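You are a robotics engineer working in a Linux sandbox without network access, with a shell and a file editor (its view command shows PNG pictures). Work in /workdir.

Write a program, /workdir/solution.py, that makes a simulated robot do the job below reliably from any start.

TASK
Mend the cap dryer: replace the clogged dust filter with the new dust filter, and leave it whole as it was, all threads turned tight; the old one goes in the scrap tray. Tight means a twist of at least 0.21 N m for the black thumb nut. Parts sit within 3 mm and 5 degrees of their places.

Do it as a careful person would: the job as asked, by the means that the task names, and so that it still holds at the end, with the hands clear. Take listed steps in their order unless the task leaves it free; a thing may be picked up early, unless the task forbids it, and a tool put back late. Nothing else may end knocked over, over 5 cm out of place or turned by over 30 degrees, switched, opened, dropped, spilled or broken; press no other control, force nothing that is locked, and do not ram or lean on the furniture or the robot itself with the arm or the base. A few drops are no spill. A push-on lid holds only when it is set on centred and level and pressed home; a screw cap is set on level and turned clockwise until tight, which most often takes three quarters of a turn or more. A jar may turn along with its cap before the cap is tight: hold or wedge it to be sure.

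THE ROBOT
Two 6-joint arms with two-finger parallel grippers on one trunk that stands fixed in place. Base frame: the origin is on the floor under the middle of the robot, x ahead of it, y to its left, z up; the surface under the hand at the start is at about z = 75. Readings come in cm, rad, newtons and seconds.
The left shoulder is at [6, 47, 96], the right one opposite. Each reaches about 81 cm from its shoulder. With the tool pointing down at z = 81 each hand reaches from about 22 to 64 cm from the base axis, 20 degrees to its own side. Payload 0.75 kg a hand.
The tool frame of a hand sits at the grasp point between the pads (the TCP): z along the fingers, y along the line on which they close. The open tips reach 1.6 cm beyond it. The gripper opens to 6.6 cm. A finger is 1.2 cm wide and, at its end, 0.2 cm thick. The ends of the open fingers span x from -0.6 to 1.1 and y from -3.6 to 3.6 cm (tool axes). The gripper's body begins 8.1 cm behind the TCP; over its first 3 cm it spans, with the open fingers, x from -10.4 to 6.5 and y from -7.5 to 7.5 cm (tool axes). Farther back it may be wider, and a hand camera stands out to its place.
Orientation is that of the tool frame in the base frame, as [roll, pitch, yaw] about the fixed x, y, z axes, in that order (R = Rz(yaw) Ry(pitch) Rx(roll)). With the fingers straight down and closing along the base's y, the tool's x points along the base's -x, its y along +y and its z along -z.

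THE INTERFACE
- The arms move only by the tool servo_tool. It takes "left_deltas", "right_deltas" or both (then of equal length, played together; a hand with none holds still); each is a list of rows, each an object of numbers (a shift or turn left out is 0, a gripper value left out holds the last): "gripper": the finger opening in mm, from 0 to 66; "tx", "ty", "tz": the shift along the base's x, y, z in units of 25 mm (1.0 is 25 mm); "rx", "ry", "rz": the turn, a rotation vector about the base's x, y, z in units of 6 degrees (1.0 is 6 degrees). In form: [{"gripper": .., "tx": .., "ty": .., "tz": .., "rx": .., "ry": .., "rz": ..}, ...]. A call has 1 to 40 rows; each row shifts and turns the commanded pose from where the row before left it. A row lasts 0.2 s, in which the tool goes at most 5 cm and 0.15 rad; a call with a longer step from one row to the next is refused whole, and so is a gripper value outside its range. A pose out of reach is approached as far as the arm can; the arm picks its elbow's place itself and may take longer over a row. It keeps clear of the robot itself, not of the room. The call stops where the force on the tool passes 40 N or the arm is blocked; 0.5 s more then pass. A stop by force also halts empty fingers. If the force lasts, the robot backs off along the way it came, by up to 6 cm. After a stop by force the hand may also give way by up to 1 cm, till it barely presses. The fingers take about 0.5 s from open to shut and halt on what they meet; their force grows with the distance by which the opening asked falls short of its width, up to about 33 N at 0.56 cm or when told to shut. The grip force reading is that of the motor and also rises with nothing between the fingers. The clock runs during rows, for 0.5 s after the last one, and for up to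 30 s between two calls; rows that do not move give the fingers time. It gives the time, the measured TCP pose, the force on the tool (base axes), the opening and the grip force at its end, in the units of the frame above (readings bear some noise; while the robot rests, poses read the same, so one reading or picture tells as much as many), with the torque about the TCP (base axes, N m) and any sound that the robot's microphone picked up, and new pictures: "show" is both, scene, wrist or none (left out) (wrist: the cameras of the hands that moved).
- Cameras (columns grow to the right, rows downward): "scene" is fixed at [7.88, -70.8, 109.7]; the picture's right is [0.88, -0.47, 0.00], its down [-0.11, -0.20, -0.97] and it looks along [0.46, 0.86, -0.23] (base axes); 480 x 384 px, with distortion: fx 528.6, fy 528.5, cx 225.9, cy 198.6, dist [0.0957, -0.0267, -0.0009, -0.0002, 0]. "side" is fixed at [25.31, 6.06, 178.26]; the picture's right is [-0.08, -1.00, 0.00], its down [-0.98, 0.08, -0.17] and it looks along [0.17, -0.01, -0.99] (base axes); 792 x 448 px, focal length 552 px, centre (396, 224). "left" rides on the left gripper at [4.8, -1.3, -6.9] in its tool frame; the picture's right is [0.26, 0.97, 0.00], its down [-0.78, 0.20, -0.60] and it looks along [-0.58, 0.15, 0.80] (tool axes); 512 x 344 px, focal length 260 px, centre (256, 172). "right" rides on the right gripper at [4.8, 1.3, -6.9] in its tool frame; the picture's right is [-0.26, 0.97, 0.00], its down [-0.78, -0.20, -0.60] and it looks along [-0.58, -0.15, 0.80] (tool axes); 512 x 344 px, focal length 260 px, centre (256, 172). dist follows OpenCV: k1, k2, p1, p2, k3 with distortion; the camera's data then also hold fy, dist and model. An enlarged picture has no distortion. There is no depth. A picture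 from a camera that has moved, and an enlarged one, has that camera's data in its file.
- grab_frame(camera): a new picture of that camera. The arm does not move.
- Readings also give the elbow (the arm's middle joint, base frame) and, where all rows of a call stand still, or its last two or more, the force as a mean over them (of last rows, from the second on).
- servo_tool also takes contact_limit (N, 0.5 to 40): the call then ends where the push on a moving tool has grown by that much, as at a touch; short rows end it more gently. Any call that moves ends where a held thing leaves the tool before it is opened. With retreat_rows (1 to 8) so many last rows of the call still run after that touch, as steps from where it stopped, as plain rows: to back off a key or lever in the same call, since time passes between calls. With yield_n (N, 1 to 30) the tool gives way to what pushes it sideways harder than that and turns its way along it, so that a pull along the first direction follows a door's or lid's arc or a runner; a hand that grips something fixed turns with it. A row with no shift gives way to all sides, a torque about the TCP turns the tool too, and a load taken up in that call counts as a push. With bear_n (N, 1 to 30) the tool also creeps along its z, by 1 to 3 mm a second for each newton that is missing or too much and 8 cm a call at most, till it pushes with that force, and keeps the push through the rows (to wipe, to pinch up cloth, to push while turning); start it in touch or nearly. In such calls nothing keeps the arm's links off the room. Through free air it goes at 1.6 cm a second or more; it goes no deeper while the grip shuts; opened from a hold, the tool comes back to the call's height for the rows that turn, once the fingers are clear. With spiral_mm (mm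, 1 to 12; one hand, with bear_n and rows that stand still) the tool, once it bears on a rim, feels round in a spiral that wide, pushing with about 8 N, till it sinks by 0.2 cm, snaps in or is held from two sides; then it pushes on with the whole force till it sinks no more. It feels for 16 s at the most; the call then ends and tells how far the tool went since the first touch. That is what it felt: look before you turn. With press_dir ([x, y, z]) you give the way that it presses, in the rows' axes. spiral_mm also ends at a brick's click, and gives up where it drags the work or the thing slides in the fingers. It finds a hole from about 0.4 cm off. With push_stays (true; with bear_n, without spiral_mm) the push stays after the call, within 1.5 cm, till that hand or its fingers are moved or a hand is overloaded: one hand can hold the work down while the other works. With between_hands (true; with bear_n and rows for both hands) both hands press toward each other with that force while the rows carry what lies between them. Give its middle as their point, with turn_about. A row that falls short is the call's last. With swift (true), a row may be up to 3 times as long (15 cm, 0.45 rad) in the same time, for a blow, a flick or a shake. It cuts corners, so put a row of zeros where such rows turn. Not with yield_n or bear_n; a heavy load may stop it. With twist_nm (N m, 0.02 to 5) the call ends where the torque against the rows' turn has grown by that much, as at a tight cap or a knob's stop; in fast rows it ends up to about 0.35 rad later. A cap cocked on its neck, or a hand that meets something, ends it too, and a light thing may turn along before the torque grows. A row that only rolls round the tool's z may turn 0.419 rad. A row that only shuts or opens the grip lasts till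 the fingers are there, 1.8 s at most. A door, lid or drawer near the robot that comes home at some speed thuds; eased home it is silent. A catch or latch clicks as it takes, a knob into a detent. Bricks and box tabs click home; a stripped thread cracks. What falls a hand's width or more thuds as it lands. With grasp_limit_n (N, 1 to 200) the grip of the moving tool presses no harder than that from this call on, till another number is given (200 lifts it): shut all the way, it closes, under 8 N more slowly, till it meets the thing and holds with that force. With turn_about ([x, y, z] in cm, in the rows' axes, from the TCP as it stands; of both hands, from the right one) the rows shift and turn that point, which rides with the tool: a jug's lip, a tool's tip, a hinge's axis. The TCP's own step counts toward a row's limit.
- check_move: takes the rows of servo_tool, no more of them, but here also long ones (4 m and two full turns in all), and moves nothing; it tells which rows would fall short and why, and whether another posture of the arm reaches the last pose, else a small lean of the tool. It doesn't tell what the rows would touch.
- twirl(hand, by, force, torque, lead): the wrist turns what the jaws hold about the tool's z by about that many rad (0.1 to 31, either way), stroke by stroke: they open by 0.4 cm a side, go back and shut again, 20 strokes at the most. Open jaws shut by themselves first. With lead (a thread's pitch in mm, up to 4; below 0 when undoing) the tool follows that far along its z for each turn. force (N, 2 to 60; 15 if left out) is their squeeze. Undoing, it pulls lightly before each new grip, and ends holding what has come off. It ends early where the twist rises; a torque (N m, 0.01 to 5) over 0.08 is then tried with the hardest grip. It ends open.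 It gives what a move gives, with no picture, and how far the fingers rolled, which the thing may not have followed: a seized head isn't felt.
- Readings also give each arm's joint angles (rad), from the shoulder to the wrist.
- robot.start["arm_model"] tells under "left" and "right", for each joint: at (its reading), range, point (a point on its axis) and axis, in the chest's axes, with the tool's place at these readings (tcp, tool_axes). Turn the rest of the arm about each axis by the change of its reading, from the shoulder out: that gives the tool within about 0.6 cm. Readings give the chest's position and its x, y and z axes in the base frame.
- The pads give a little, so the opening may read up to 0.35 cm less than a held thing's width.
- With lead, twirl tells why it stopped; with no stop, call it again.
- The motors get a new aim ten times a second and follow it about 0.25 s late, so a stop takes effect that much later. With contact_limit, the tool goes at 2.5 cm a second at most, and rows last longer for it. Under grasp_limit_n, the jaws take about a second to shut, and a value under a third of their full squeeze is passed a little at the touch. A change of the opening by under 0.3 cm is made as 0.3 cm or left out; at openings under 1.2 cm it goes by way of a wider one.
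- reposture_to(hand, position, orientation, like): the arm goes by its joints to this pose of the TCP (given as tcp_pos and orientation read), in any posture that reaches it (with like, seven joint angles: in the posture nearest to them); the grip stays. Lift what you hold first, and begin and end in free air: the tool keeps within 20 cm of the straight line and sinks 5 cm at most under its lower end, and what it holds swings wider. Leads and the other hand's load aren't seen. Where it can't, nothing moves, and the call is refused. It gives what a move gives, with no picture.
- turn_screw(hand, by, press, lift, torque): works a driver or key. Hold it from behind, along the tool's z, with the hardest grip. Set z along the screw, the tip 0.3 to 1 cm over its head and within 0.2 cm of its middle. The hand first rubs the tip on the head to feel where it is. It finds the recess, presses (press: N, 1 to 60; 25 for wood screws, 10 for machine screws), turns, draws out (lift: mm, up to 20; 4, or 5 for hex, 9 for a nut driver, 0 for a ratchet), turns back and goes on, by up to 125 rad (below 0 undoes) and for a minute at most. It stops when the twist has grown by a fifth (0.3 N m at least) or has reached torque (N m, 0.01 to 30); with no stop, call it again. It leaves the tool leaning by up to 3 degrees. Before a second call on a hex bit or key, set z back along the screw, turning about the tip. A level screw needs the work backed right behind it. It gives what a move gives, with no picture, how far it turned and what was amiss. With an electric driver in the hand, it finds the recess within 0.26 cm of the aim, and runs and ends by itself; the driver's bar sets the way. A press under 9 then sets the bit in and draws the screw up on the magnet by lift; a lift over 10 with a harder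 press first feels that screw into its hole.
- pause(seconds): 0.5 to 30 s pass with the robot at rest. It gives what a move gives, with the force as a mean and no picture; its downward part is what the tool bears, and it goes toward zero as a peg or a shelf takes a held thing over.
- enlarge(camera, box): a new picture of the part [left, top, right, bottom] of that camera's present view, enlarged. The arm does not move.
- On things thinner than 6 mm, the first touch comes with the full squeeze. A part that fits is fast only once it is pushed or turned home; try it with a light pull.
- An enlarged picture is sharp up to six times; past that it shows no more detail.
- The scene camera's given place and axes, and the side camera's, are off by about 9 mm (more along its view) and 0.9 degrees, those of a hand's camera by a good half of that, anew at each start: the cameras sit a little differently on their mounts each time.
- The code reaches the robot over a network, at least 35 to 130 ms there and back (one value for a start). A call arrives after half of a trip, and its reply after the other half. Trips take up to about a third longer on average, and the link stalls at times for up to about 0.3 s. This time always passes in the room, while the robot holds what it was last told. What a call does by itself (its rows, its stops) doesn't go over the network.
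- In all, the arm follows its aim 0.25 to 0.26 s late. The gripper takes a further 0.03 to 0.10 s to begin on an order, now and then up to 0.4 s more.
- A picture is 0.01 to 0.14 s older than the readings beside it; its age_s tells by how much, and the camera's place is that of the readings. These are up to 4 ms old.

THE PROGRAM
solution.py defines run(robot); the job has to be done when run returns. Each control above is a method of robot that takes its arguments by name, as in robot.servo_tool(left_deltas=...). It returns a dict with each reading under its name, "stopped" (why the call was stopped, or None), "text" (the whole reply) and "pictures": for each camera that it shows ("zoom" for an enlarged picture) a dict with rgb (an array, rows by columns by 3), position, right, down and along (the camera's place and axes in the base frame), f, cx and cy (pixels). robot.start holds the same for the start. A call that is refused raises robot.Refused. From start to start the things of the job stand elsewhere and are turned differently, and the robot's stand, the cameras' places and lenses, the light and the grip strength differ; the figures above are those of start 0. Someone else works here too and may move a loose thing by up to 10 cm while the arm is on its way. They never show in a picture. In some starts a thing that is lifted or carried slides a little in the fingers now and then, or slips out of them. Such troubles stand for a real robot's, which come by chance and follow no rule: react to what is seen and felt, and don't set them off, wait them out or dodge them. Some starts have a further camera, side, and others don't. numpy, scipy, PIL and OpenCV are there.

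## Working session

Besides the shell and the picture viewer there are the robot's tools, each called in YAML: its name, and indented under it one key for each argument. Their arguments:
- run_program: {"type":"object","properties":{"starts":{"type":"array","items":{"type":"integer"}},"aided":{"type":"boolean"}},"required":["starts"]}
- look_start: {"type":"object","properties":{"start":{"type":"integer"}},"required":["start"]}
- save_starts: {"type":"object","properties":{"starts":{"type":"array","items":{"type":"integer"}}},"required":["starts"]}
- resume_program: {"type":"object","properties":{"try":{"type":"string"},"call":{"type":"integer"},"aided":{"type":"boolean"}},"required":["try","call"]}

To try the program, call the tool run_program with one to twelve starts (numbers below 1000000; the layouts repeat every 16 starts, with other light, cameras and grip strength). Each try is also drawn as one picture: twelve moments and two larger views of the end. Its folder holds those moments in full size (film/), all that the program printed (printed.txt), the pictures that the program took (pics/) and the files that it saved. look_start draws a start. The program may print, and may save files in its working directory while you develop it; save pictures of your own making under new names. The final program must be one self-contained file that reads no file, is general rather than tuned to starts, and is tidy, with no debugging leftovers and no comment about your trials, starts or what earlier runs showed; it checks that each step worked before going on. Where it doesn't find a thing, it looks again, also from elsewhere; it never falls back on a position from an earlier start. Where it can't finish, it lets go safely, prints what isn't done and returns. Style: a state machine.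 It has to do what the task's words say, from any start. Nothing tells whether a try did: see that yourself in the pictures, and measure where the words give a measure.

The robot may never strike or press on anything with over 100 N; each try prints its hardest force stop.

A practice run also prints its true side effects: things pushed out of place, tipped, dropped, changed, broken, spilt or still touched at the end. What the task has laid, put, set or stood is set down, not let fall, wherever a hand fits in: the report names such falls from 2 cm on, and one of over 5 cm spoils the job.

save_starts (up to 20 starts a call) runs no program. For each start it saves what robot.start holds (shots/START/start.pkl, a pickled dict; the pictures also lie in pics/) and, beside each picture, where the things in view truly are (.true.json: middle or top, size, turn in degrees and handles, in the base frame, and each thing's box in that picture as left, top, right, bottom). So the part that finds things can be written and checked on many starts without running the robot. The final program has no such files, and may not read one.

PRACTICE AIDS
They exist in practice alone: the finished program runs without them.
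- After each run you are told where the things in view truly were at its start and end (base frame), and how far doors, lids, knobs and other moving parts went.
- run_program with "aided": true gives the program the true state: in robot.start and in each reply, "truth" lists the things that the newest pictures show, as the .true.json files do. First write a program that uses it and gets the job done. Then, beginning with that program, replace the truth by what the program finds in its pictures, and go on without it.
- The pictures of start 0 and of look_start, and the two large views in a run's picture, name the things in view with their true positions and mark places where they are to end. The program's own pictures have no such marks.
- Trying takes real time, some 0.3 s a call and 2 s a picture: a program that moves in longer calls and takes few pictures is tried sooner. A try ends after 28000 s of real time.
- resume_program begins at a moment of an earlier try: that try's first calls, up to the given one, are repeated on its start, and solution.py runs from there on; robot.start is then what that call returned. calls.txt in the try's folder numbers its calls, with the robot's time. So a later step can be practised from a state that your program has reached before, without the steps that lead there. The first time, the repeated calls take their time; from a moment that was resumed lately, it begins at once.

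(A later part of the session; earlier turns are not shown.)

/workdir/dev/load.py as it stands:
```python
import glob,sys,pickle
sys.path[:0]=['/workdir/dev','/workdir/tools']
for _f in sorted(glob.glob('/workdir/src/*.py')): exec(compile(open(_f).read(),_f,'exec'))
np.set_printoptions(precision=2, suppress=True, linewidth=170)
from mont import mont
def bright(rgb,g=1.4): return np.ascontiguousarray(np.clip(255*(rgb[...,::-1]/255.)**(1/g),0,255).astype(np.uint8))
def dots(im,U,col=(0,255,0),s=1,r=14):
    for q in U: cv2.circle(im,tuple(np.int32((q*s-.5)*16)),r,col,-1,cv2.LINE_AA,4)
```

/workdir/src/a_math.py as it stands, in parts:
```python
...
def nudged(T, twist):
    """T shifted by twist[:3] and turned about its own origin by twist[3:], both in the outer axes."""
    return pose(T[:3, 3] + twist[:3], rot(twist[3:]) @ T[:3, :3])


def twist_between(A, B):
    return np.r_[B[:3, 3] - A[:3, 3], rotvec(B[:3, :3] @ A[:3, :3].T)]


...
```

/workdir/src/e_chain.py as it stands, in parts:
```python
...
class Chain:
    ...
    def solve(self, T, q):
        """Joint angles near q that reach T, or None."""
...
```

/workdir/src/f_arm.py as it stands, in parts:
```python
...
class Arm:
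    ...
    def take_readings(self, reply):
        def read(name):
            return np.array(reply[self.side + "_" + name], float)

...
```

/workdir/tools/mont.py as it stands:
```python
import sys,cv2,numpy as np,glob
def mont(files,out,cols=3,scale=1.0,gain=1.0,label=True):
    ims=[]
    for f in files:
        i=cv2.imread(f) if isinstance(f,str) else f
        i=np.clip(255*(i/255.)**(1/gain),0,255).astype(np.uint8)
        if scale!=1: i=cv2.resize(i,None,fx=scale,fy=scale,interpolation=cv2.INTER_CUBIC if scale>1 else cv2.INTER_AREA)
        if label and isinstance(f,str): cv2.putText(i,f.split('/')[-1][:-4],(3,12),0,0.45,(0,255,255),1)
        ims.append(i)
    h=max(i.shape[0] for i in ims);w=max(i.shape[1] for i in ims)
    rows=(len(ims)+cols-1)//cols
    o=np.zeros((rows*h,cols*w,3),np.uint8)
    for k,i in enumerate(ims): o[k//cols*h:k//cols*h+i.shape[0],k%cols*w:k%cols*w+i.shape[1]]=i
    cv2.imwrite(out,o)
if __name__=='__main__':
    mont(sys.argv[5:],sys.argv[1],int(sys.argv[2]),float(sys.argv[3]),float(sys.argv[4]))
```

```bash
cd /workdir; d=$(ls -d runs/* | tail -1); echo $d; cat $d/log.txt; python3 tools/mont.py v/m.png 5 0.48 1.0 $(for i in $(seq 0 21); do echo $d/b$i.png; done)
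```

```text
runs/013_start4
None
None
165 0 [([35.8, 18.4, 82.6], 119.0, 0)] [([34.0, 10.4, 81.5], -103.0, 0)] [ 0.07 -0.03 -0.15] [-0.2 -0.2  0.6]
None
178 1 [([35.8, 18.5, 82.6], -45.0, 0)] [([34.0, 10.5, 81.5], -103.0, 0)] [ 0.13 -0.07  0.42] [-0.3 -0.4 -0.7]
None
190 2 [([35.8, 18.5, 82.7], 163.0, 0)] [([34.0, 10.5, 81.5], -103.0, 0)] [-0.13  0.11 -0.3 ] [0.3 0.3 0.4]
None
205 3 [([35.8, 18.5, 82.7], 0.0, 0)] [([34.0, 10.5, 81.5], -102.0, 0)] [ 0.04 -0.13  0.09] [-0.4 -0.2 -0.4]
None
219 4 [([35.8, 18.5, 82.8], -155.0, 0)] [([34.1, 10.5, 81.5], -103.0, 0)] [ 0.02  0.02 -0.16] [-0.1 -0.1 -0.2]
None
231 5 [([35.8, 18.5, 82.8], 46.0, 0)] [([34.0, 10.5, 81.5], -102.0, 0)] [-0.11  0.05 -0.43] [0.3 0.4 0.3]
None
244 6 [([35.7, 18.6, 82.9], -109.0, 0)] [([34.0, 10.6, 81.5], -102.0, 0)] [ 0.17 -0.14 -0.12] [-0.5 -0.5 -0.6]
None
260 7 [([37.3, 19.0, 82.9], 34.0, 0)] [([35.0, 11.2, 81.5], -106.0, 0)] [-0.29  0.49 -0.81] [ 0.7  1.  -0.2]
None
278 8 [([38.6, 19.3, 83.0], -112.0, 0)] [([36.0, 11.6, 81.5], -109.0, 0)] [-0.75 -0.09 -1.04] [ 0.3  0.8 -1.1]
None
295 9 [([39.2, 17.9, 83.0], -122.0, 0)] [([35.9, 10.4, 81.5], -113.0, 0)] [ 0.74 -0.    0.18] [-1.  -0.9  0.5]
None
313 10 [([39.7, 17.8, 83.0], -101.0, 0)] [([36.2, 10.4, 81.5], -115.0, 0)] [-0.38  0.52 -1.12] [ 0.6  0.8 -0.2]
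STATE at call 156
None
331 11 [([39.7, 17.8, 83.0], -32.0, 0)] [([36.2, 10.4, 81.5], -115.0, 0)] [-0.29  0.26 -0.85] [ 0.6  0.5 -0.2]
None
348 12 [([39.7, 17.8, 83.0], -3.0, 0)] [([36.2, 10.4, 81.5], -115.0, 0)] [ 0.22 -0.22 -0.05] [-0.6 -0.7 -0.4]
None
367 13 [([39.7, 17.8, 83.0], 5.0, 0)] [([36.2, 10.4, 81.5], -115.0, 0)] [ 0.09  0.14 -0.54] [-0.1  0.2 -0.5]
None
386 14 [([39.7, 17.8, 83.0], 5.0, 0)] [([36.2, 10.4, 81.5], -115.0, 0)] [ 0.16 -0.03 -0.33] [-0.6  0.1  0.1]
None
403 15 [([39.7, 17.8, 83.0], 5.0, 0)] [([36.2, 10.4, 81.5], -115.0, 0)] [-0.3   0.23 -1.32] [0.6 0.3 0.1]
None
420 16 [([39.7, 17.8, 83.0], 5.0, 0)] [([36.2, 10.4, 81.5], -115.0, 0)] [ 0.15 -0.12 -0.35] [-0.3 -0.2 -0.6]
None
438 17 [([39.7, 17.8, 83.0], 5.0, 0)] [([36.2, 10.4, 81.5], -115.0, 0)] [-0.3   0.36 -1.22] [0.5 1.  0.3]
None
454 18 [([39.7, 17.8, 83.0], 5.0, 0)] [([36.2, 10.4, 81.5], -115.0, 0)] [ 0.28 -0.34 -0.4 ] [-0.4 -0.8 -0.5]
None
472 19 [([39.7, 17.8, 83.0], 5.0, 0)] [([36.2, 10.4, 81.5], -115.0, 0)] [-0.02  0.19 -0.99] [-0.  -0.1 -0.1]
None
490 20 [([39.7, 17.8, 83.0], 5.0, 0)] [([36.2, 10.4, 81.5], -115.0, 0)] [ 0.07 -0.11 -0.6 ] [-0.2  0.   0.1]
None
507 21 [([39.7, 17.8, 83.0], 5.0, 0)] [([36.2, 10.4, 81.5], -115.0, 0)] [-0.17  0.39 -1.31] [0.4 0.4 0.2]
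```

View /workdir/v/m.png

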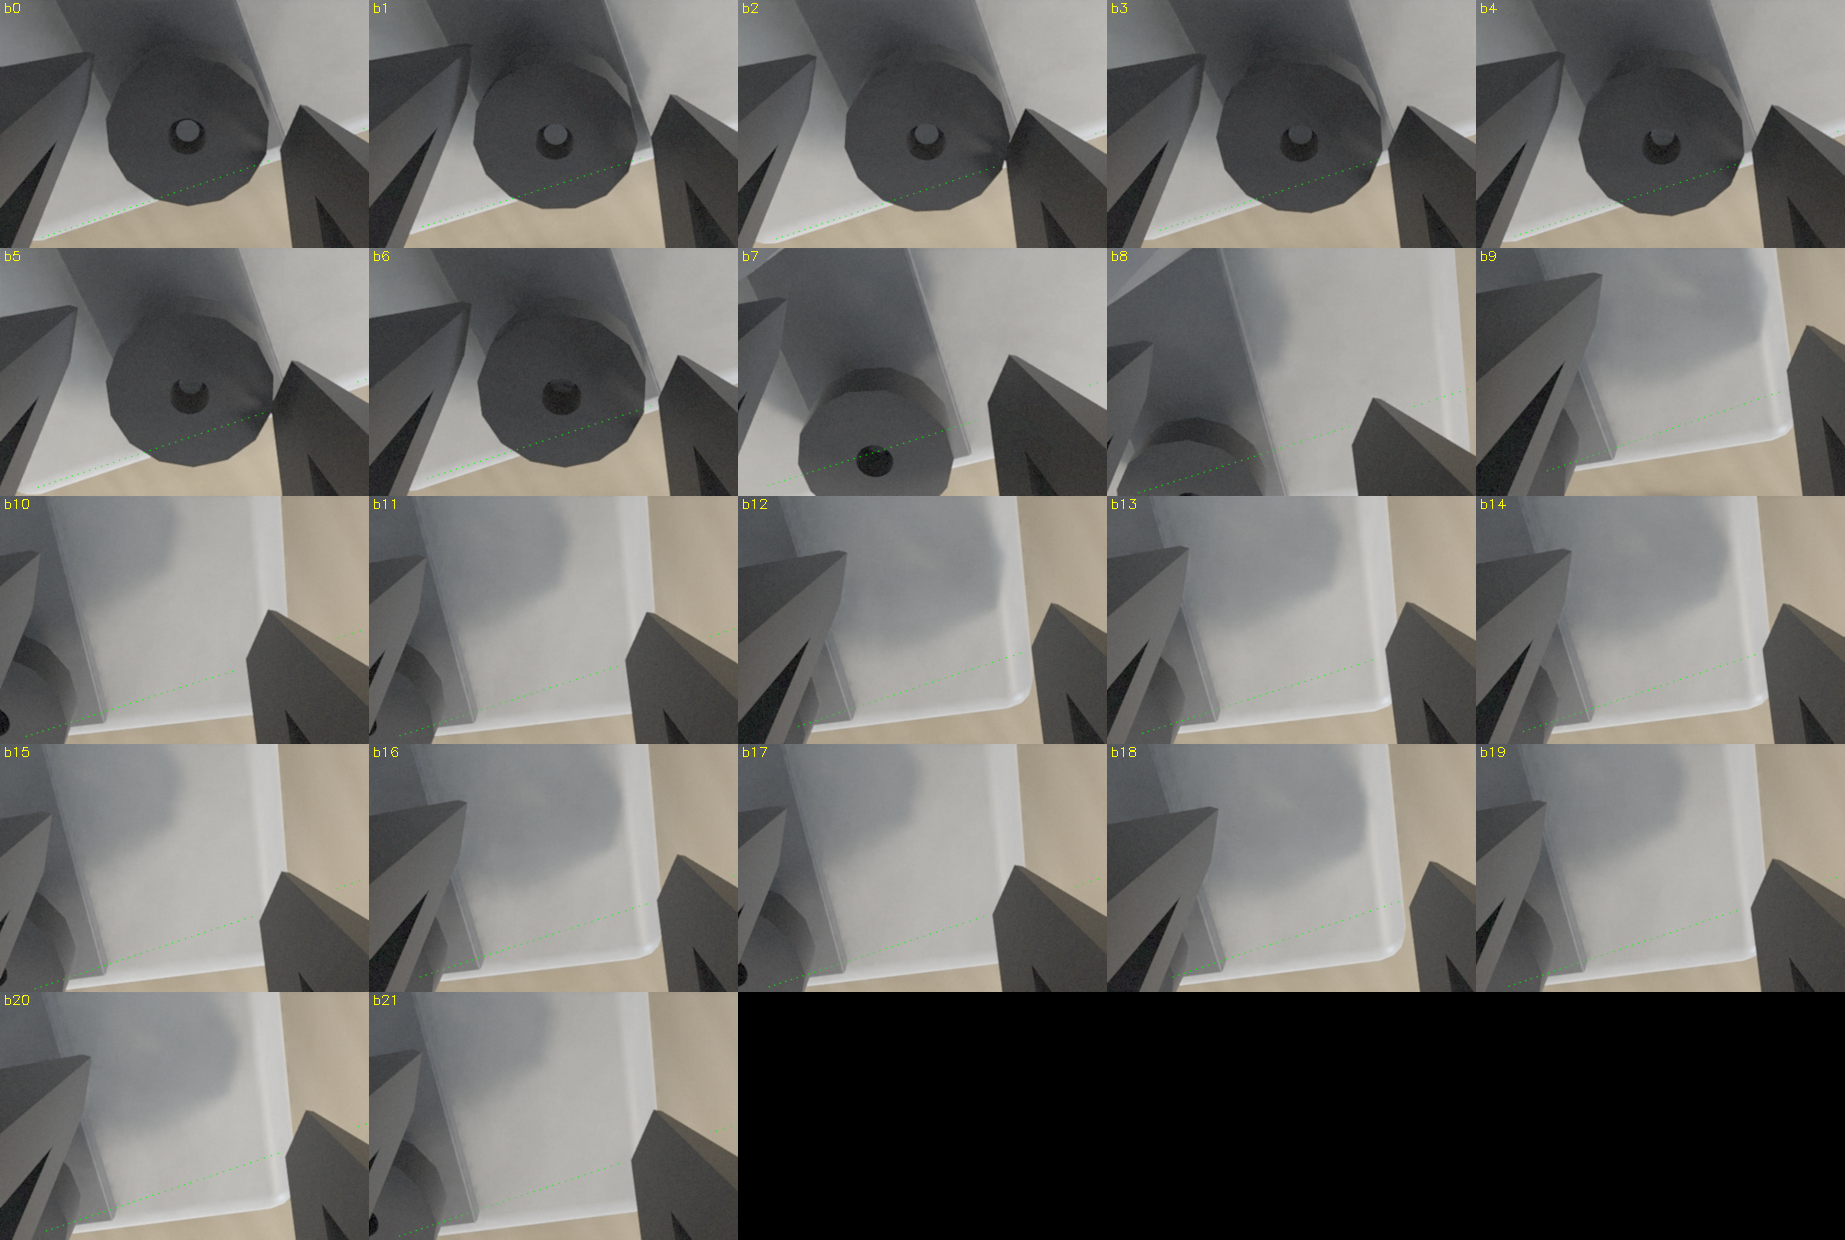

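```bash
cd /workdir; cat > /tmp/id.py <<'EOF'
exec(open('/workdir/dev/load.py').read())
log=pickle.load(open(sys.argv[1]+'/log.pkl','rb'))
class Rb: start=pickle.load(open('shots/4/start.pkl','rb'))
A=Arm(Rb,'left'); A.take_readings(log[0][2])
cmd=A.reading.copy(); p0=None
for name,kw,r in log[1:]:
    if name!='servo_tool': continue
    c0=cmd[:3,3].copy()
    for row in kw.get('left_deltas',[]):
        cmd=nudged(cmd,np.r_[2.5*np.array([row[k] for k in('tx','ty','tz')]),np.radians(6*np.array([row[k] for k in('rx','ry','rz')]))])
    A.take_readings(r)
    print('%5.1f'%r['t'],len(kw['left_deltas']),'dcmd',cmd[:3,3]-c0,'pos',A.reading[:3,3],'read-cmd',np.round(twist_between(cmd,A.reading)[:3],2),np.round(1000*twist_between(cmd,A.reading)[3:],0),A.force,A.opening)
EOF
python3 /tmp/id.py runs/013_start4 | head -95
```

```text
136.1 11 dcmd [ 1.06 -0.4  15.64] pos [ 46.    42.86 103.77] read-cmd [0.16 0.03 0.26] [ -5. -11.  -8.] [-9.   1.5 -4.4] 6.6
138.5 9 dcmd [-10.12 -24.52  -2.69] pos [ 35.7   18.38 101.05] read-cmd [-0.02  0.07  0.24] [-2. -9. -1.] [-7.1  5.8 -1.1] 3.99
139.8 4 dcmd [  0.24   0.21 -11.85] pos [36.13 18.47 89.91] read-cmd [ 0.17 -0.05  0.94] [ -9. -19.  -1.] [ 0.9 -0.8  4.1] 3.99
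140.6 1 dcmd [-0.28 -0.14 -0.71] pos [35.94 18.55 89.09] read-cmd [0.26 0.17 0.84] [-10. -21.  -1.] [1.  0.7 2.8] 3.99
141.4 1 dcmd [ 0.08 -0.16  0.21] pos [35.85 18.55 88.86] read-cmd [0.08 0.33 0.4 ] [ -9. -15.  -2.] [-6.5  4.6 -0.5] 3.99
142.2 1 dcmd [ 0.19 -0.21  1.08] pos [35.88 18.45 89.11] read-cmd [-0.07  0.44 -0.44] [ 6.  5. -2.] [-0.5  0.4 -4.2] 3.99
143.0 1 dcmd [ 0.01  0.02 -0.02] pos [35.89 18.38 89.18] read-cmd [-0.07  0.36 -0.35] [10.  6. -3.] [ 1.7 -2.7 -3.3] 3.99
143.8 1 dcmd [0. 0. 0.] pos [35.97 18.29 89.18] read-cmd [ 0.01  0.27 -0.35] [ 5.  2. -3.] [ 5.  -4.6 -2.7] 3.99
144.8 1 dcmd [-0.09  0.31 -3.68] pos [36.12 18.22 86.71] read-cmd [ 0.25 -0.12  0.87] [ -8. -17.  -4.] [ 0.3 -0.8  3.7] 3.99
145.6 1 dcmd [-0.21  0.22 -1.87] pos [35.91 18.53 84.88] read-cmd [ 0.25 -0.03  0.91] [-10. -23.  -4.] [ 1.7 -0.5  4.1] 3.99
146.4 1 dcmd [ 0.12 -0.2  -0.55] pos [35.91 18.47 84.18] read-cmd [0.14 0.11 0.76] [ -8. -20.  -6.] [-0.6  0.6  2.1] 3.99
147.2 1 dcmd [-0.03 -0.09 -0.25] pos [35.84 18.47 83.83] read-cmd [0.1  0.2  0.65] [ -6. -15.  -6.] [-1.4  1.4  3.2] 3.99
147.9 1 dcmd [ 0.24 -0.19  0.85] pos [35.87 18.44 83.88] read-cmd [-0.11  0.35 -0.14] [ 7.  3. -4.] [-1.2  0.7 -4.9] 3.99
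149.7 6 dcmd [-0.02  0.04 -0.01] pos [35.88 18.37 83.94] read-cmd [-0.08  0.25 -0.08] [-6. 12. -6.] [ 2.9 -3.5 -3.7] 3.99
152.3 8 dcmd [0. 0. 0.] pos [35.93 18.23 84.01] read-cmd [-0.03  0.11 -0.01] [-11.   8.  -3.] [ 6.  -6.6 -1.8] 3.73
153.0 1 dcmd [-0.13  0.16 -0.09] pos [35.94 18.51 83.97] read-cmd [0.12 0.23 0.04] [-16.  10.   1.] [ 5.3 -3.7 -2.3] 3.73
164.6 36 dcmd [0. 0. 0.] pos [35.85 18.44 84.08] read-cmd [0.03 0.16 0.15] [-10.   8.  -7.] [ 4.4 -4.3 -0.9] 3.66
165.3 1 dcmd [0. 0. 0.] pos [35.85 18.45 84.08] read-cmd [0.03 0.17 0.15] [-11.   9. -10.] [ 5.3 -3.7 -0.1] 3.66
166.3 1 dcmd [-0.07  0.06 -0.82] pos [35.9  18.39 83.9 ] read-cmd [0.15 0.05 0.79] [-22.  -6. -10.] [-1.1 -0.1  2.3] 3.66
177.3 36 dcmd [0. 0. 0.] pos [35.78 18.48 83.52] read-cmd [0.03 0.14 0.41] [-15.   3.  -1.] [0.7 0.  0.3] 3.73
178.0 1 dcmd [0. 0. 0.] pos [35.78 18.49 83.51] read-cmd [0.03 0.15 0.4 ] [-15.   3.  -1.] [ 0.6  0.  -0.2] 3.73
179.0 1 dcmd [ 0.38 -0.25  1.33] pos [35.9  18.45 83.88] read-cmd [-0.23  0.36 -0.56] [-1. 22. -4.] [ 0.  -0.4 -5.7] 3.73
189.8 36 dcmd [0. 0. 0.] pos [36.05 18.3  84.23] read-cmd [-0.08  0.21 -0.21] [-9. 13. -5.] [ 7.3 -6.8 -3.1] 3.7
190.5 1 dcmd [0. 0. 0.] pos [36.04 18.31 84.23] read-cmd [-0.09  0.22 -0.21] [-9. 13. -5.] [ 6.5 -6.2 -2.3] 3.7
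191.5 1 dcmd [-0.4   0.35 -0.99] pos [35.99 18.39 84.23] read-cmd [ 0.26 -0.05  0.78] [-25.  -6.  -6.] [0.5 0.4 1.6] 3.7
192.2 1 dcmd [-0.03 -0.   -0.16] pos [35.88 18.46 84.13] read-cmd [0.18 0.02 0.84] [-23.  -1.  -3.] [ 1.3 -1.7  4.6] 3.7
203.8 36 dcmd [0. 0. 0.] pos [35.89 18.54 83.85] read-cmd [0.19 0.1  0.56] [-16.   0.   4.] [ 1.3 -2.   1.5] 3.73
204.6 1 dcmd [0. 0. 0.] pos [35.88 18.55 83.84] read-cmd [0.18 0.11 0.55] [-16.   0.   4.] [ 1.5 -1.1  1.2] 3.73
205.5 1 dcmd [ 0.27 -0.38  1.1 ] pos [35.82 18.51 83.9 ] read-cmd [-0.15  0.44 -0.49] [ 4. 20. -2.] [ 0.1 -0.7 -6.3] 3.73
206.3 1 dcmd [ 0.09 -0.09  0.21] pos [35.94 18.31 84.3 ] read-cmd [-0.13  0.33 -0.31] [-3. 16. -8.] [ 6.  -5.8 -4.2] 3.73
207.1 1 dcmd [-0.21  0.31 -0.94] pos [35.96 18.34 84.3 ] read-cmd [0.11 0.05 0.64] [-24.  -1.  -2.] [ 0.4 -0.6  0.6] 3.73
217.8 36 dcmd [0. 0. 0.] pos [35.9  18.4  84.09] read-cmd [0.05 0.11 0.43] [-17.   4.  -3.] [-1.6  2.3  1.1] 3.7
218.6 1 dcmd [0. 0. 0.] pos [35.9  18.4  84.09] read-cmd [0.05 0.11 0.43] [-17.   4.  -3.] [-2.3  1.4  2.2] 3.7
219.6 1 dcmd [ 0.11 -0.05  0.71] pos [35.91 18.41 84.09] read-cmd [-0.05  0.17 -0.29] [-5. 20. -0.] [ 7.6 -6.5 -2.6] 3.7
230.3 36 dcmd [0. 0. 0.] pos [36.02 18.36 84.35] read-cmd [ 0.06  0.12 -0.03] [-10.  10.  -7.] [ 2.7 -3.4 -4. ] 3.73
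231.1 1 dcmd [0. 0. 0.] pos [36.02 18.37 84.36] read-cmd [ 0.06  0.13 -0.02] [-10.  10.  -7.] [ 2.7 -3.1 -4. ] 3.73
232.1 1 dcmd [-0.31  0.22 -0.89] pos [35.95 18.45 84.27] read-cmd [ 0.29 -0.01  0.78] [-27.  -9.  -5.] [ 0.  -0.7  2.7] 3.73
243.3 36 dcmd [0. 0. 0.] pos [35.74 18.56 84.05] read-cmd [0.08 0.1  0.56] [-16.   2.   2.] [-5.3  3.7  0.7] 3.7
244.1 1 dcmd [0. 0. 0.] pos [35.75 18.56 84.05] read-cmd [0.09 0.1  0.56] [-16.   2.   2.] [-4.5  3.1  0.3] 3.7
245.1 1 dcmd [ 0.55 -0.34  1.04] pos [35.94 18.63 84.07] read-cmd [-0.27  0.51 -0.46] [ 4. 24. -7.] [ 0.4 -1.5 -5.2] 3.7
245.9 1 dcmd [-0.09 -0.27  0.18] pos [36.01 18.43 84.22] read-cmd [-0.1   0.58 -0.49] [ 0. 27. -2.] [ 1.3 -1.  -4.8] 3.7
258.8 36 dcmd [0. 0. 0.] pos [36.22 17.93 84.75] read-cmd [0.11 0.08 0.04] [-10.   8.  -2.] [ 5.8 -5.1 -1.3] 3.7
259.6 1 dcmd [0. 0. 0.] pos [36.21 17.93 84.75] read-cmd [0.1  0.08 0.04] [-10.   8.  -2.] [ 5.7 -5.  -1.1] 3.7
260.6 1 dcmd [-0.52  0.85 -1.31] pos [35.8  18.56 84.11] read-cmd [ 0.21 -0.13  0.71] [-22.  -3.  -2.] [-2.   0.3  1.2] 3.7
261.4 1 dcmd [ 0.37 -0.47  1.03] pos [35.91 18.56 84.09] read-cmd [-0.05  0.34 -0.34] [-5. 17.  0.] [ 6.  -4.9 -4. ] 3.7
262.1 1 dcmd [ 0.07 -0.2   0.3 ] pos [35.82 18.54 84.17] read-cmd [-0.21  0.52 -0.56] [-2. 22.  1.] [ 0.7 -0.9 -6.7] 3.7
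277.0 36 dcmd [0. 0. 0.] pos [36.67 18.52 84.98] read-cmd [0.64 0.5  0.25] [-10.   4.  19.] [ 5.6 -2.4 -1.5] 3.7
277.7 1 dcmd [0. 0. 0.] pos [36.67 18.52 84.98] read-cmd [0.64 0.5  0.25] [-10.   4.  19.] [ 6.  -1.7 -0.8] 3.7
278.7 1 dcmd [-0.99  0.08 -1.49] pos [36.38 18.78 84.4 ] read-cmd [1.34 0.68 1.16] [-28. -12.  41.] [3.7 2.8 7.4] 3.7
279.5 1 dcmd [-0.58 -0.38 -0.07] pos [36.37 18.86 84.29] read-cmd [1.91 1.15 1.11] [-32. -16.  60.] [7.5 2.9 6. ] 3.73
280.2 1 dcmd [-0.38 -0.5   0.11] pos [36.24 18.94 84.22] read-cmd [2.16 1.73 0.93] [-24. -12.  82.] [1.8 9.6 4.8] 3.73
294.3 36 dcmd [0. 0. 0.] pos [35.17 18.42 83.74] read-cmd [1.09 1.21 0.45] [-12.   1.  54.] [-3.4  8.9  1. ] 3.7
295.1 1 dcmd [0. 0. 0.] pos [35.18 18.42 83.75] read-cmd [1.1  1.21 0.46] [-12.   1.  51.] [-2.8  8.   0.7] 3.7
296.1 1 dcmd [ 1.   -0.09  1.3 ] pos [35.21 18.21 84.06] read-cmd [ 0.13  1.09 -0.53] [ 5. 22. 12.] [ 3.4 -0.5 -4.6] 3.7
297.0 1 dcmd [0.72 0.24 0.32] pos [35.53 18.06 84.34] read-cmd [-0.28  0.7  -0.58] [ 1. 26. -7.] [ 0.8 -1.2 -5.5] 3.7
297.8 1 dcmd [0.39 0.37 0.04] pos [35.83 18.19 84.45] read-cmd [-0.36  0.46 -0.51] [-3. 26. -6.] [ 1.1 -0.4 -4.8] 3.7
312.2 36 dcmd [0. 0. 0.] pos [36.3  17.9  85.06] read-cmd [0.11 0.17 0.1 ] [-10.  11.  -3.] [ 3.7 -3.9 -0.3] 3.7
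313.0 1 dcmd [0. 0. 0.] pos [36.3  17.9  85.06] read-cmd [0.11 0.17 0.1 ] [-10.  11.  -3.] [ 4.6 -3.8  0.2] 3.7
314.1 1 dcmd [-0.66  0.72 -1.48] pos [35.74 18.48 84.3 ] read-cmd [0.2  0.02 0.82] [-21.  -4.  -3.] [ 1.4 -1.5  3.3] 3.7
314.9 1 dcmd [ 0.24 -0.12  0.22] pos [35.74 18.6  84.12] read-cmd [-0.04  0.26  0.42] [-15.   2.  -5.] [-5.6  5.  -0.5] 3.7
315.7 1 dcmd [ 0.33 -0.31  1.05] pos [35.81 18.51 84.21] read-cmd [-0.31  0.49 -0.54] [-0. 22. -3.] [ 0.9 -0.7 -5.4] 3.7
330.4 36 dcmd [0. 0. 0.] pos [36.21 18.16 84.78] read-cmd [0.09 0.14 0.03] [-13.   6.  -3.] [ 5.9 -4.9  0.7] 3.7
331.2 1 dcmd [0. 0. 0.] pos [36.21 18.16 84.78] read-cmd [0.09 0.14 0.03] [-13.   6.  -3.] [ 4.9 -3.8 -1.6] 3.7
332.2 1 dcmd [-0.56  0.5  -1.16] pos [35.89 18.38 84.37] read-cmd [ 0.33 -0.14  0.77] [-27.  -8.  -3.] [ 1.8 -1.5  2.5] 3.7
347.5 36 dcmd [0. 0. 0.] pos [35.7  18.65 83.99] read-cmd [0.14 0.13 0.39] [-18.   2.   6.] [ 2.4 -1.8  0.7] 3.7
348.2 1 dcmd [0. 0. 0.] pos [35.7  18.65 83.98] read-cmd [0.14 0.13 0.38] [-18.   2.   6.] [ 2.4 -1.9  1.3] 3.7
349.2 1 dcmd [ 0.49 -0.46  1.37] pos [35.8  18.55 84.41] read-cmd [-0.25  0.48 -0.55] [-1. 22. -1.] [-0.2 -0.7 -5.4] 3.7
350.0 1 dcmd [ 0.1  -0.2   0.11] pos [36.   18.32 84.66] read-cmd [-0.14  0.45 -0.42] [-3. 20. -9.] [-1.1  1.  -5.2] 3.7
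350.8 1 dcmd [-0.34  0.33 -0.94] pos [36.03 18.32 84.67] read-cmd [0.23 0.12 0.54] [-20.  -1.  -6.] [ 2.3 -1.2  1.8] 3.7
366.2 36 dcmd [0. 0. 0.] pos [35.84 18.27 84.49] read-cmd [0.04 0.07 0.36] [-16.   1.  -1.] [ 0.6 -0.8  0.6] 3.7
367.0 1 dcmd [0. 0. 0.] pos [35.83 18.28 84.48] read-cmd [0.03 0.08 0.35] [-16.   1.  -1.] [ 1.3 -0.1  0.7] 3.7
368.1 1 dcmd [ 0.34 -0.02  0.91] pos [35.98 18.6  84.7 ] read-cmd [-0.17  0.42 -0.35] [-4. 21. -9.] [ 4.1 -3.4 -3.3] 3.7
368.9 1 dcmd [-0.35 -0.04 -0.98] pos [36.01 18.26 84.71] read-cmd [0.21 0.12 0.65] [-25.   5.  -2.] [ 3.4 -2.   2.3] 3.7
369.7 1 dcmd [-0.14  0.2  -0.15] pos [35.85 18.46 84.54] read-cmd [0.19 0.12 0.62] [-25.  -1.   1.] [ 3.6 -2.   0.8] 3.7
385.4 36 dcmd [0. 0. 0.] pos [35.77 18.44 84.28] read-cmd [0.11 0.1  0.36] [-17.   0.  -2.] [ 3.7 -3.2  0.9] 3.7
386.1 1 dcmd [0. 0. 0.] pos [35.76 18.45 84.27] read-cmd [0.1  0.11 0.35] [-17.   0.  -2.] [ 2.7 -3.7  0.8] 3.7
387.2 1 dcmd [ 0.41 -0.24  1.17] pos [35.77 18.47 84.43] read-cmd [-0.3   0.37 -0.66] [ 3. 17. -6.] [ 0.9  0.1 -4.7] 3.7
387.9 1 dcmd [ 0.15 -0.04  0.18] pos [35.99 18.42 84.71] read-cmd [-0.23  0.36 -0.56] [ 1. 20. -6.] [-1.7  0.6 -6.9] 3.7
402.5 36 dcmd [0. 0. 0.] pos [36.23 18.19 85.24] read-cmd [ 0.01  0.13 -0.03] [-8. 12. -9.] [ 6.2 -5.5 -0.9] 3.7
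403.3 1 dcmd [0. 0. 0.] pos [36.22 18.2  85.25] read-cmd [ 0.    0.14 -0.02] [-8. 12. -9.] [ 4.8 -4.1 -1.6] 3.7
404.3 1 dcmd [-0.58  0.35 -1.42] pos [35.86 18.51 84.62] read-cmd [0.22 0.1  0.78] [-27.  -2.   3.] [ 2.6 -1.2  2.9] 3.7
419.7 36 dcmd [0. 0. 0.] pos [35.78 18.54 84.29] read-cmd [0.14 0.13 0.45] [-17.   2.   5.] [ 1.6 -1.1  0.6] 3.7
420.5 1 dcmd [0. 0. 0.] pos [35.77 18.54 84.28] read-cmd [0.13 0.13 0.44] [-17.   2.   5.] [ 1.8 -1.4  0.9] 3.7
421.5 1 dcmd [ 0.43 -0.24  1.25] pos [35.86 18.58 84.57] read-cmd [-0.21  0.41 -0.53] [-1. 21. -1.] [ 0.4 -0.6 -6.3] 3.7
422.3 1 dcmd [ 0.04 -0.25  0.13] pos [35.96 18.49 84.65] read-cmd [-0.14  0.58 -0.58] [-1. 26. -3.] [ 1.5  0.6 -5.9] 3.7
436.9 36 dcmd [0. 0. 0.] pos [36.23 18.06 85.16] read-cmd [ 0.13  0.15 -0.07] [-9.  8. -5.] [ 3.3 -3.3 -2.9] 3.7
437.6 1 dcmd [0. 0. 0.] pos [36.22 18.06 85.16] read-cmd [ 0.12  0.15 -0.07] [-9.  8. -5.] [ 3.2 -3.6 -2.1] 3.7
438.6 1 dcmd [-0.54  0.69 -1.27] pos [35.89 18.51 84.71] read-cmd [ 0.33 -0.09  0.75] [-24. -10.  -2.] [ 0.5 -1.   2.7] 3.7
453.3 36 dcmd [0. 0. 0.] pos [35.64 18.77 84.33] read-cmd [0.08 0.17 0.37] [-17.   2.   2.] [-1.  1.  1.] 3.7
454.0 1 dcmd [0. 0. 0.] pos [35.64 18.77 84.33] read-cmd [0.08 0.17 0.37] [-17.   2.   2.] [-1.1  1.   0.3] 3.7
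455.0 1 dcmd [ 0.53 -0.68  1.24] pos [35.79 18.51 84.56] read-cmd [-0.3   0.58 -0.64] [ 2. 27. -1.] [ 1.  -1.1 -5.4] 3.7
455.7 1 dcmd [ 0.13 -0.08  0.18] pos [36.11 18.29 84.88] read-cmd [-0.11  0.44 -0.5 ] [-5. 17. -2.] [ 4.8 -3.6 -4.6] 3.7
456.5 1 dcmd [-0.39  0.31 -0.9 ] pos [35.86 18.45 84.9 ] read-cmd [0.03 0.3  0.42] [-18.   3.  -0.] [-3.3  4.6  0.3] 3.7
471.8 36 dcmd [0. 0. 0.] pos [35.94 18.24 84.93] read-cmd [0.11 0.09 0.45] [-18.   3.   1.] [ 1.8 -1.7  1.5] 3.7
472.5 1 dcmd [0. 0. 0.] pos [35.94 18.24 84.92] read-cmd [0.11 0.09 0.44] [-18.   3.   1.] [ 1.1 -1.9  1.3] 3.7
```

```bash
cd /workdir; cat > /tmp/id.py <<'EOF'
exec(open('/workdir/dev/load.py').read())
import matplotlib; matplotlib.use('Agg'); import matplotlib.pyplot as plt
fig,ax=plt.subplots(3,6,figsize=(19,10))
for row_i,(run,sl) in enumerate((('011_start4',slice(0,None)),('013_start4',slice(2,None)),('008_start8',slice(0,None)))):
    log=pickle.load(open('runs/'+run+'/log.pkl','rb'))
    class Rb: start=pickle.load(open('shots/%s/start.pkl'%run.split('start')[1],'rb'))
    A=Arm(Rb,'left'); A.take_readings(log[0][2])
    cmd=A.reading.copy(); lag=[];tau=[]
    for name,kw,r in log[1:]:
        if name!='servo_tool' or 'left_deltas' not in kw: continue
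        for row in kw.get('left_deltas',[]):
            cmd=nudged(cmd,np.r_[2.5*np.array([row.get(k,0) for k in('tx','ty','tz')]),np.radians(6*np.array([row.get(k,0) for k in('rx','ry','rz')]))])
        A.take_readings(r); qc=A.chain.solve(cmd,A.q)
        if qc is None: continue
        lag.append(qc-A.q); tau.append(A.jacobian.T@np.r_[A.force/100,A.moment])
    lag=np.array(lag)[sl]*1000;tau=np.array(tau)[sl]
    for j in range(6):
        k=np.polyfit(lag[:,j],tau[:,j],1); ax[row_i,j].scatter(lag[:,j],tau[:,j],c=np.arange(len(lag)),s=14); ax[row_i,j].set_title('%s j%d k=%.0f'%(run,j,1000*k[0])); ax[row_i,j].grid()
plt.tight_layout(); plt.savefig('v/m.png',dpi=90)
EOF
python3 /tmp/id.py
```

```text
Traceback (most recent call last):
  File "/tmp/id.py", line 2, in <module>
    import matplotlib; matplotlib.use('Agg'); import matplotlib.pyplot as plt
    ^^^^^^^^^^^^^^^^^
ModuleNotFoundError: No module named 'matplotlib'
```

View /workdir/v/m.png

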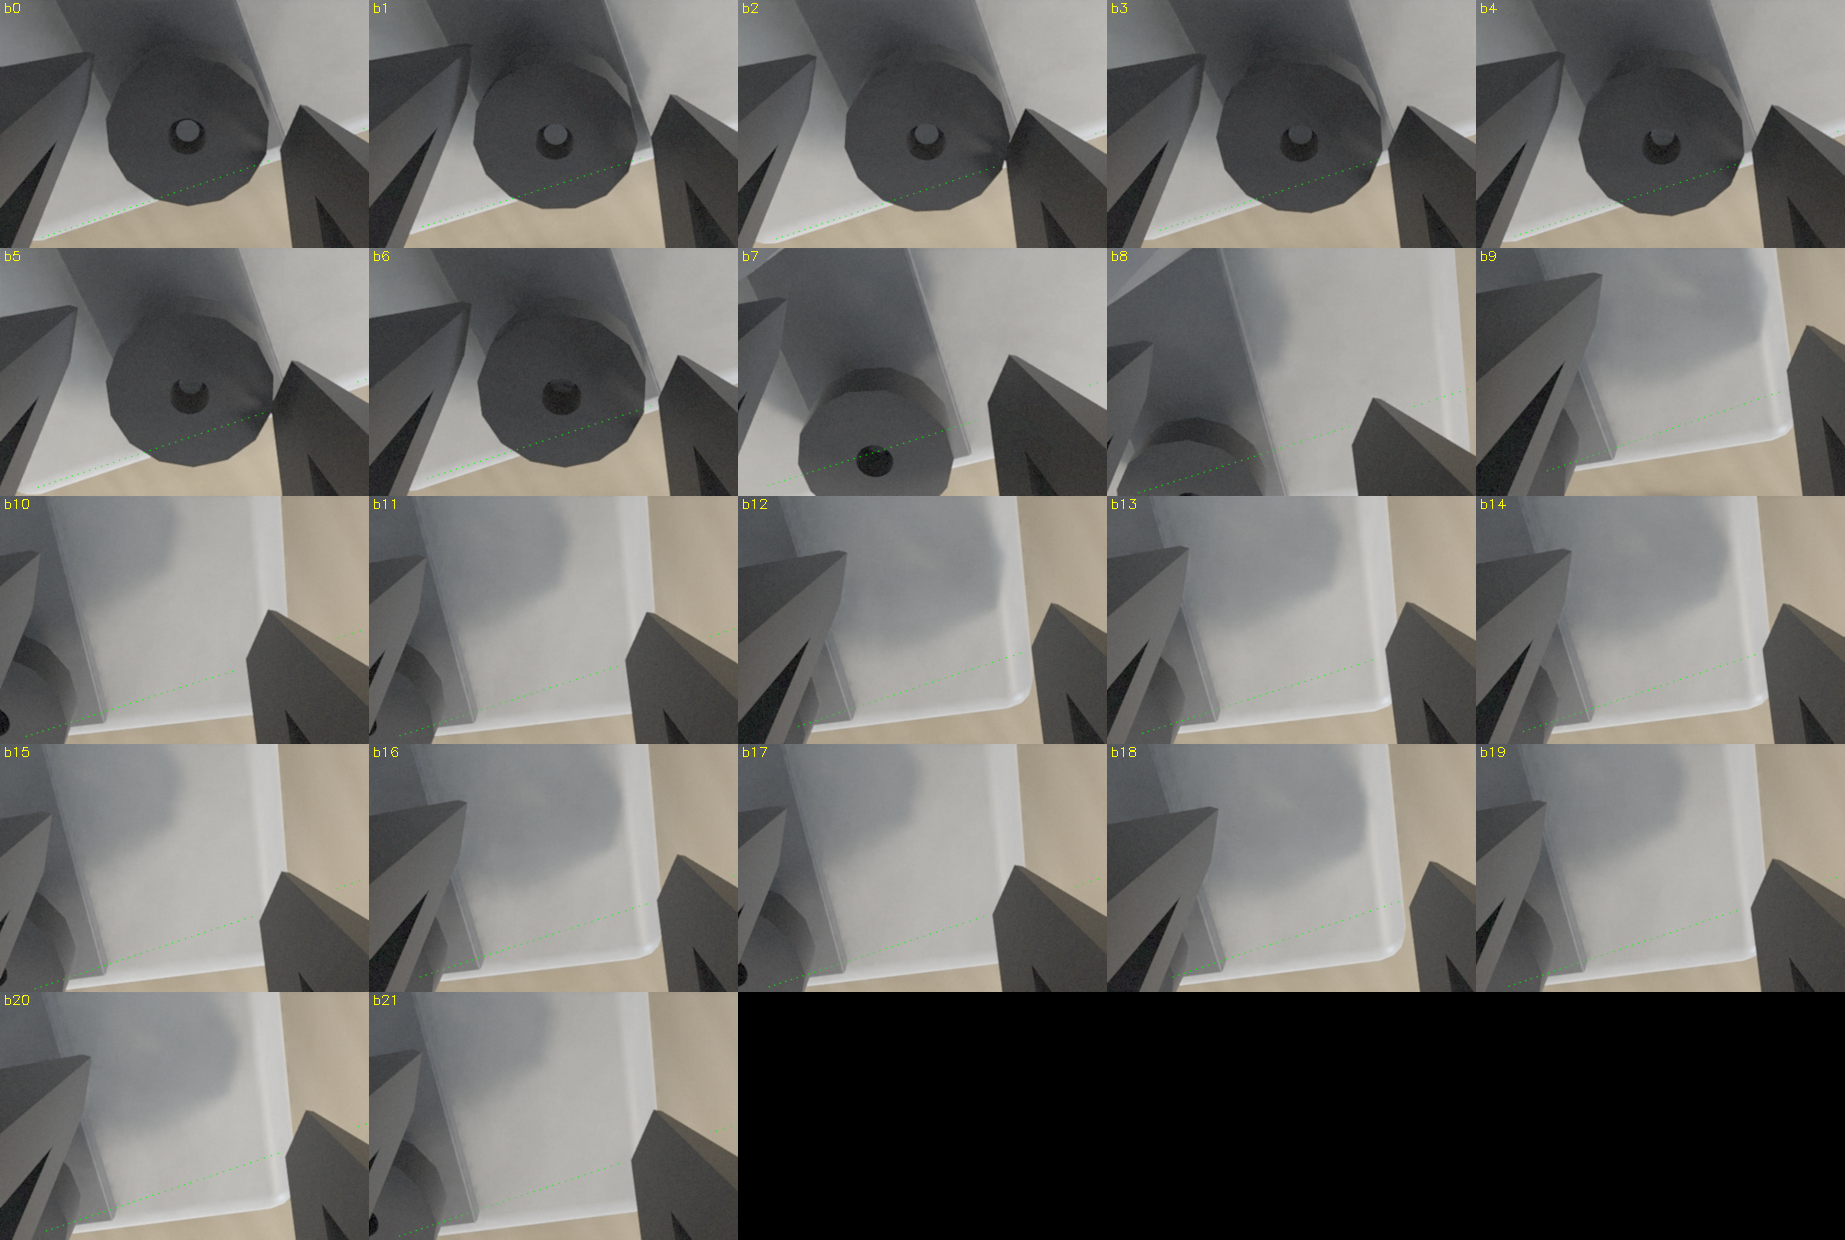

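```bash
cd /workdir; cat > tools/plot.py <<'EOF'
import cv2,numpy as np
def scatter(x,y,title='',w=260,h=220):
    im=np.full((h,w,3),255,np.uint8); x=np.asarray(x,float);y=np.asarray(y,float)
    x0,x1=np.percentile(x,[0,100]);y0,y1=np.percentile(y,[0,100])
    f=lambda a,b:(int(8+(a-x0)/(x1-x0+1e-9)*(w-16)),int(h-8-(b-y0)/(y1-y0+1e-9)*(h-44)))
    cv2.line(im,f(x0,0),f(x1,0),(200,200,200)); cv2.line(im,f(0,y0),f(0,y1),(200,200,200))
    for i,(a,b) in enumerate(zip(x,y)): cv2.circle(im,f(a,b),2,(int(255*i/len(x)),0,int(255-255*i/len(x))),-1)
    cv2.putText(im,title,(3,12),0,.42,(0,0,0)); cv2.putText(im,'x %.3g..%.3g y %.3g..%.3g'%(x0,x1,y0,y1),(3,27),0,.42,(0,0,0)); cv2.rectangle(im,(0,0),(w-1,h-1),(0,0,0))
    return im
EOF
cat > /tmp/id.py <<'EOF'
exec(open('/workdir/dev/load.py').read())
from plot import scatter
ims=[]
for row_i,(run,sl) in enumerate((('011_start4',slice(0,None)),('013_start4',slice(2,45)),('008_start8',slice(0,None)))):
    log=pickle.load(open('runs/'+run+'/log.pkl','rb'))
    class Rb: start=pickle.load(open('shots/%s/start.pkl'%run.split('start')[1],'rb'))
    A=Arm(Rb,'left'); A.take_readings(log[0][2])
    cmd=A.reading.copy(); lag=[];tau=[]
    for name,kw,r in log[1:]:
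        if name!='servo_tool' or 'left_deltas' not in kw: continue
        for row in kw.get('left_deltas',[]):
            cmd=nudged(cmd,np.r_[2.5*np.array([row.get(k,0) for k in('tx','ty','tz')]),np.radians(6*np.array([row.get(k,0) for k in('rx','ry','rz')]))])
        A.take_readings(r); qc=A.chain.solve(cmd,A.q)
        if qc is None: continue
        lag.append(qc-A.q); tau.append(A.jacobian.T@np.r_[A.force/100,A.moment])
    lag=np.array(lag)[sl]*1000;tau=np.array(tau)[sl]
    for j in range(6):
        k=np.polyfit(lag[:,j],tau[:,j],1); ims.append(scatter(lag[:,j],tau[:,j],'%s j%d k=%.0f'%(run,j,1000*k[0])))
mont(ims,'v/m.png',6)
EOF
python3 /tmp/id.py
```

```text
(no output)
```

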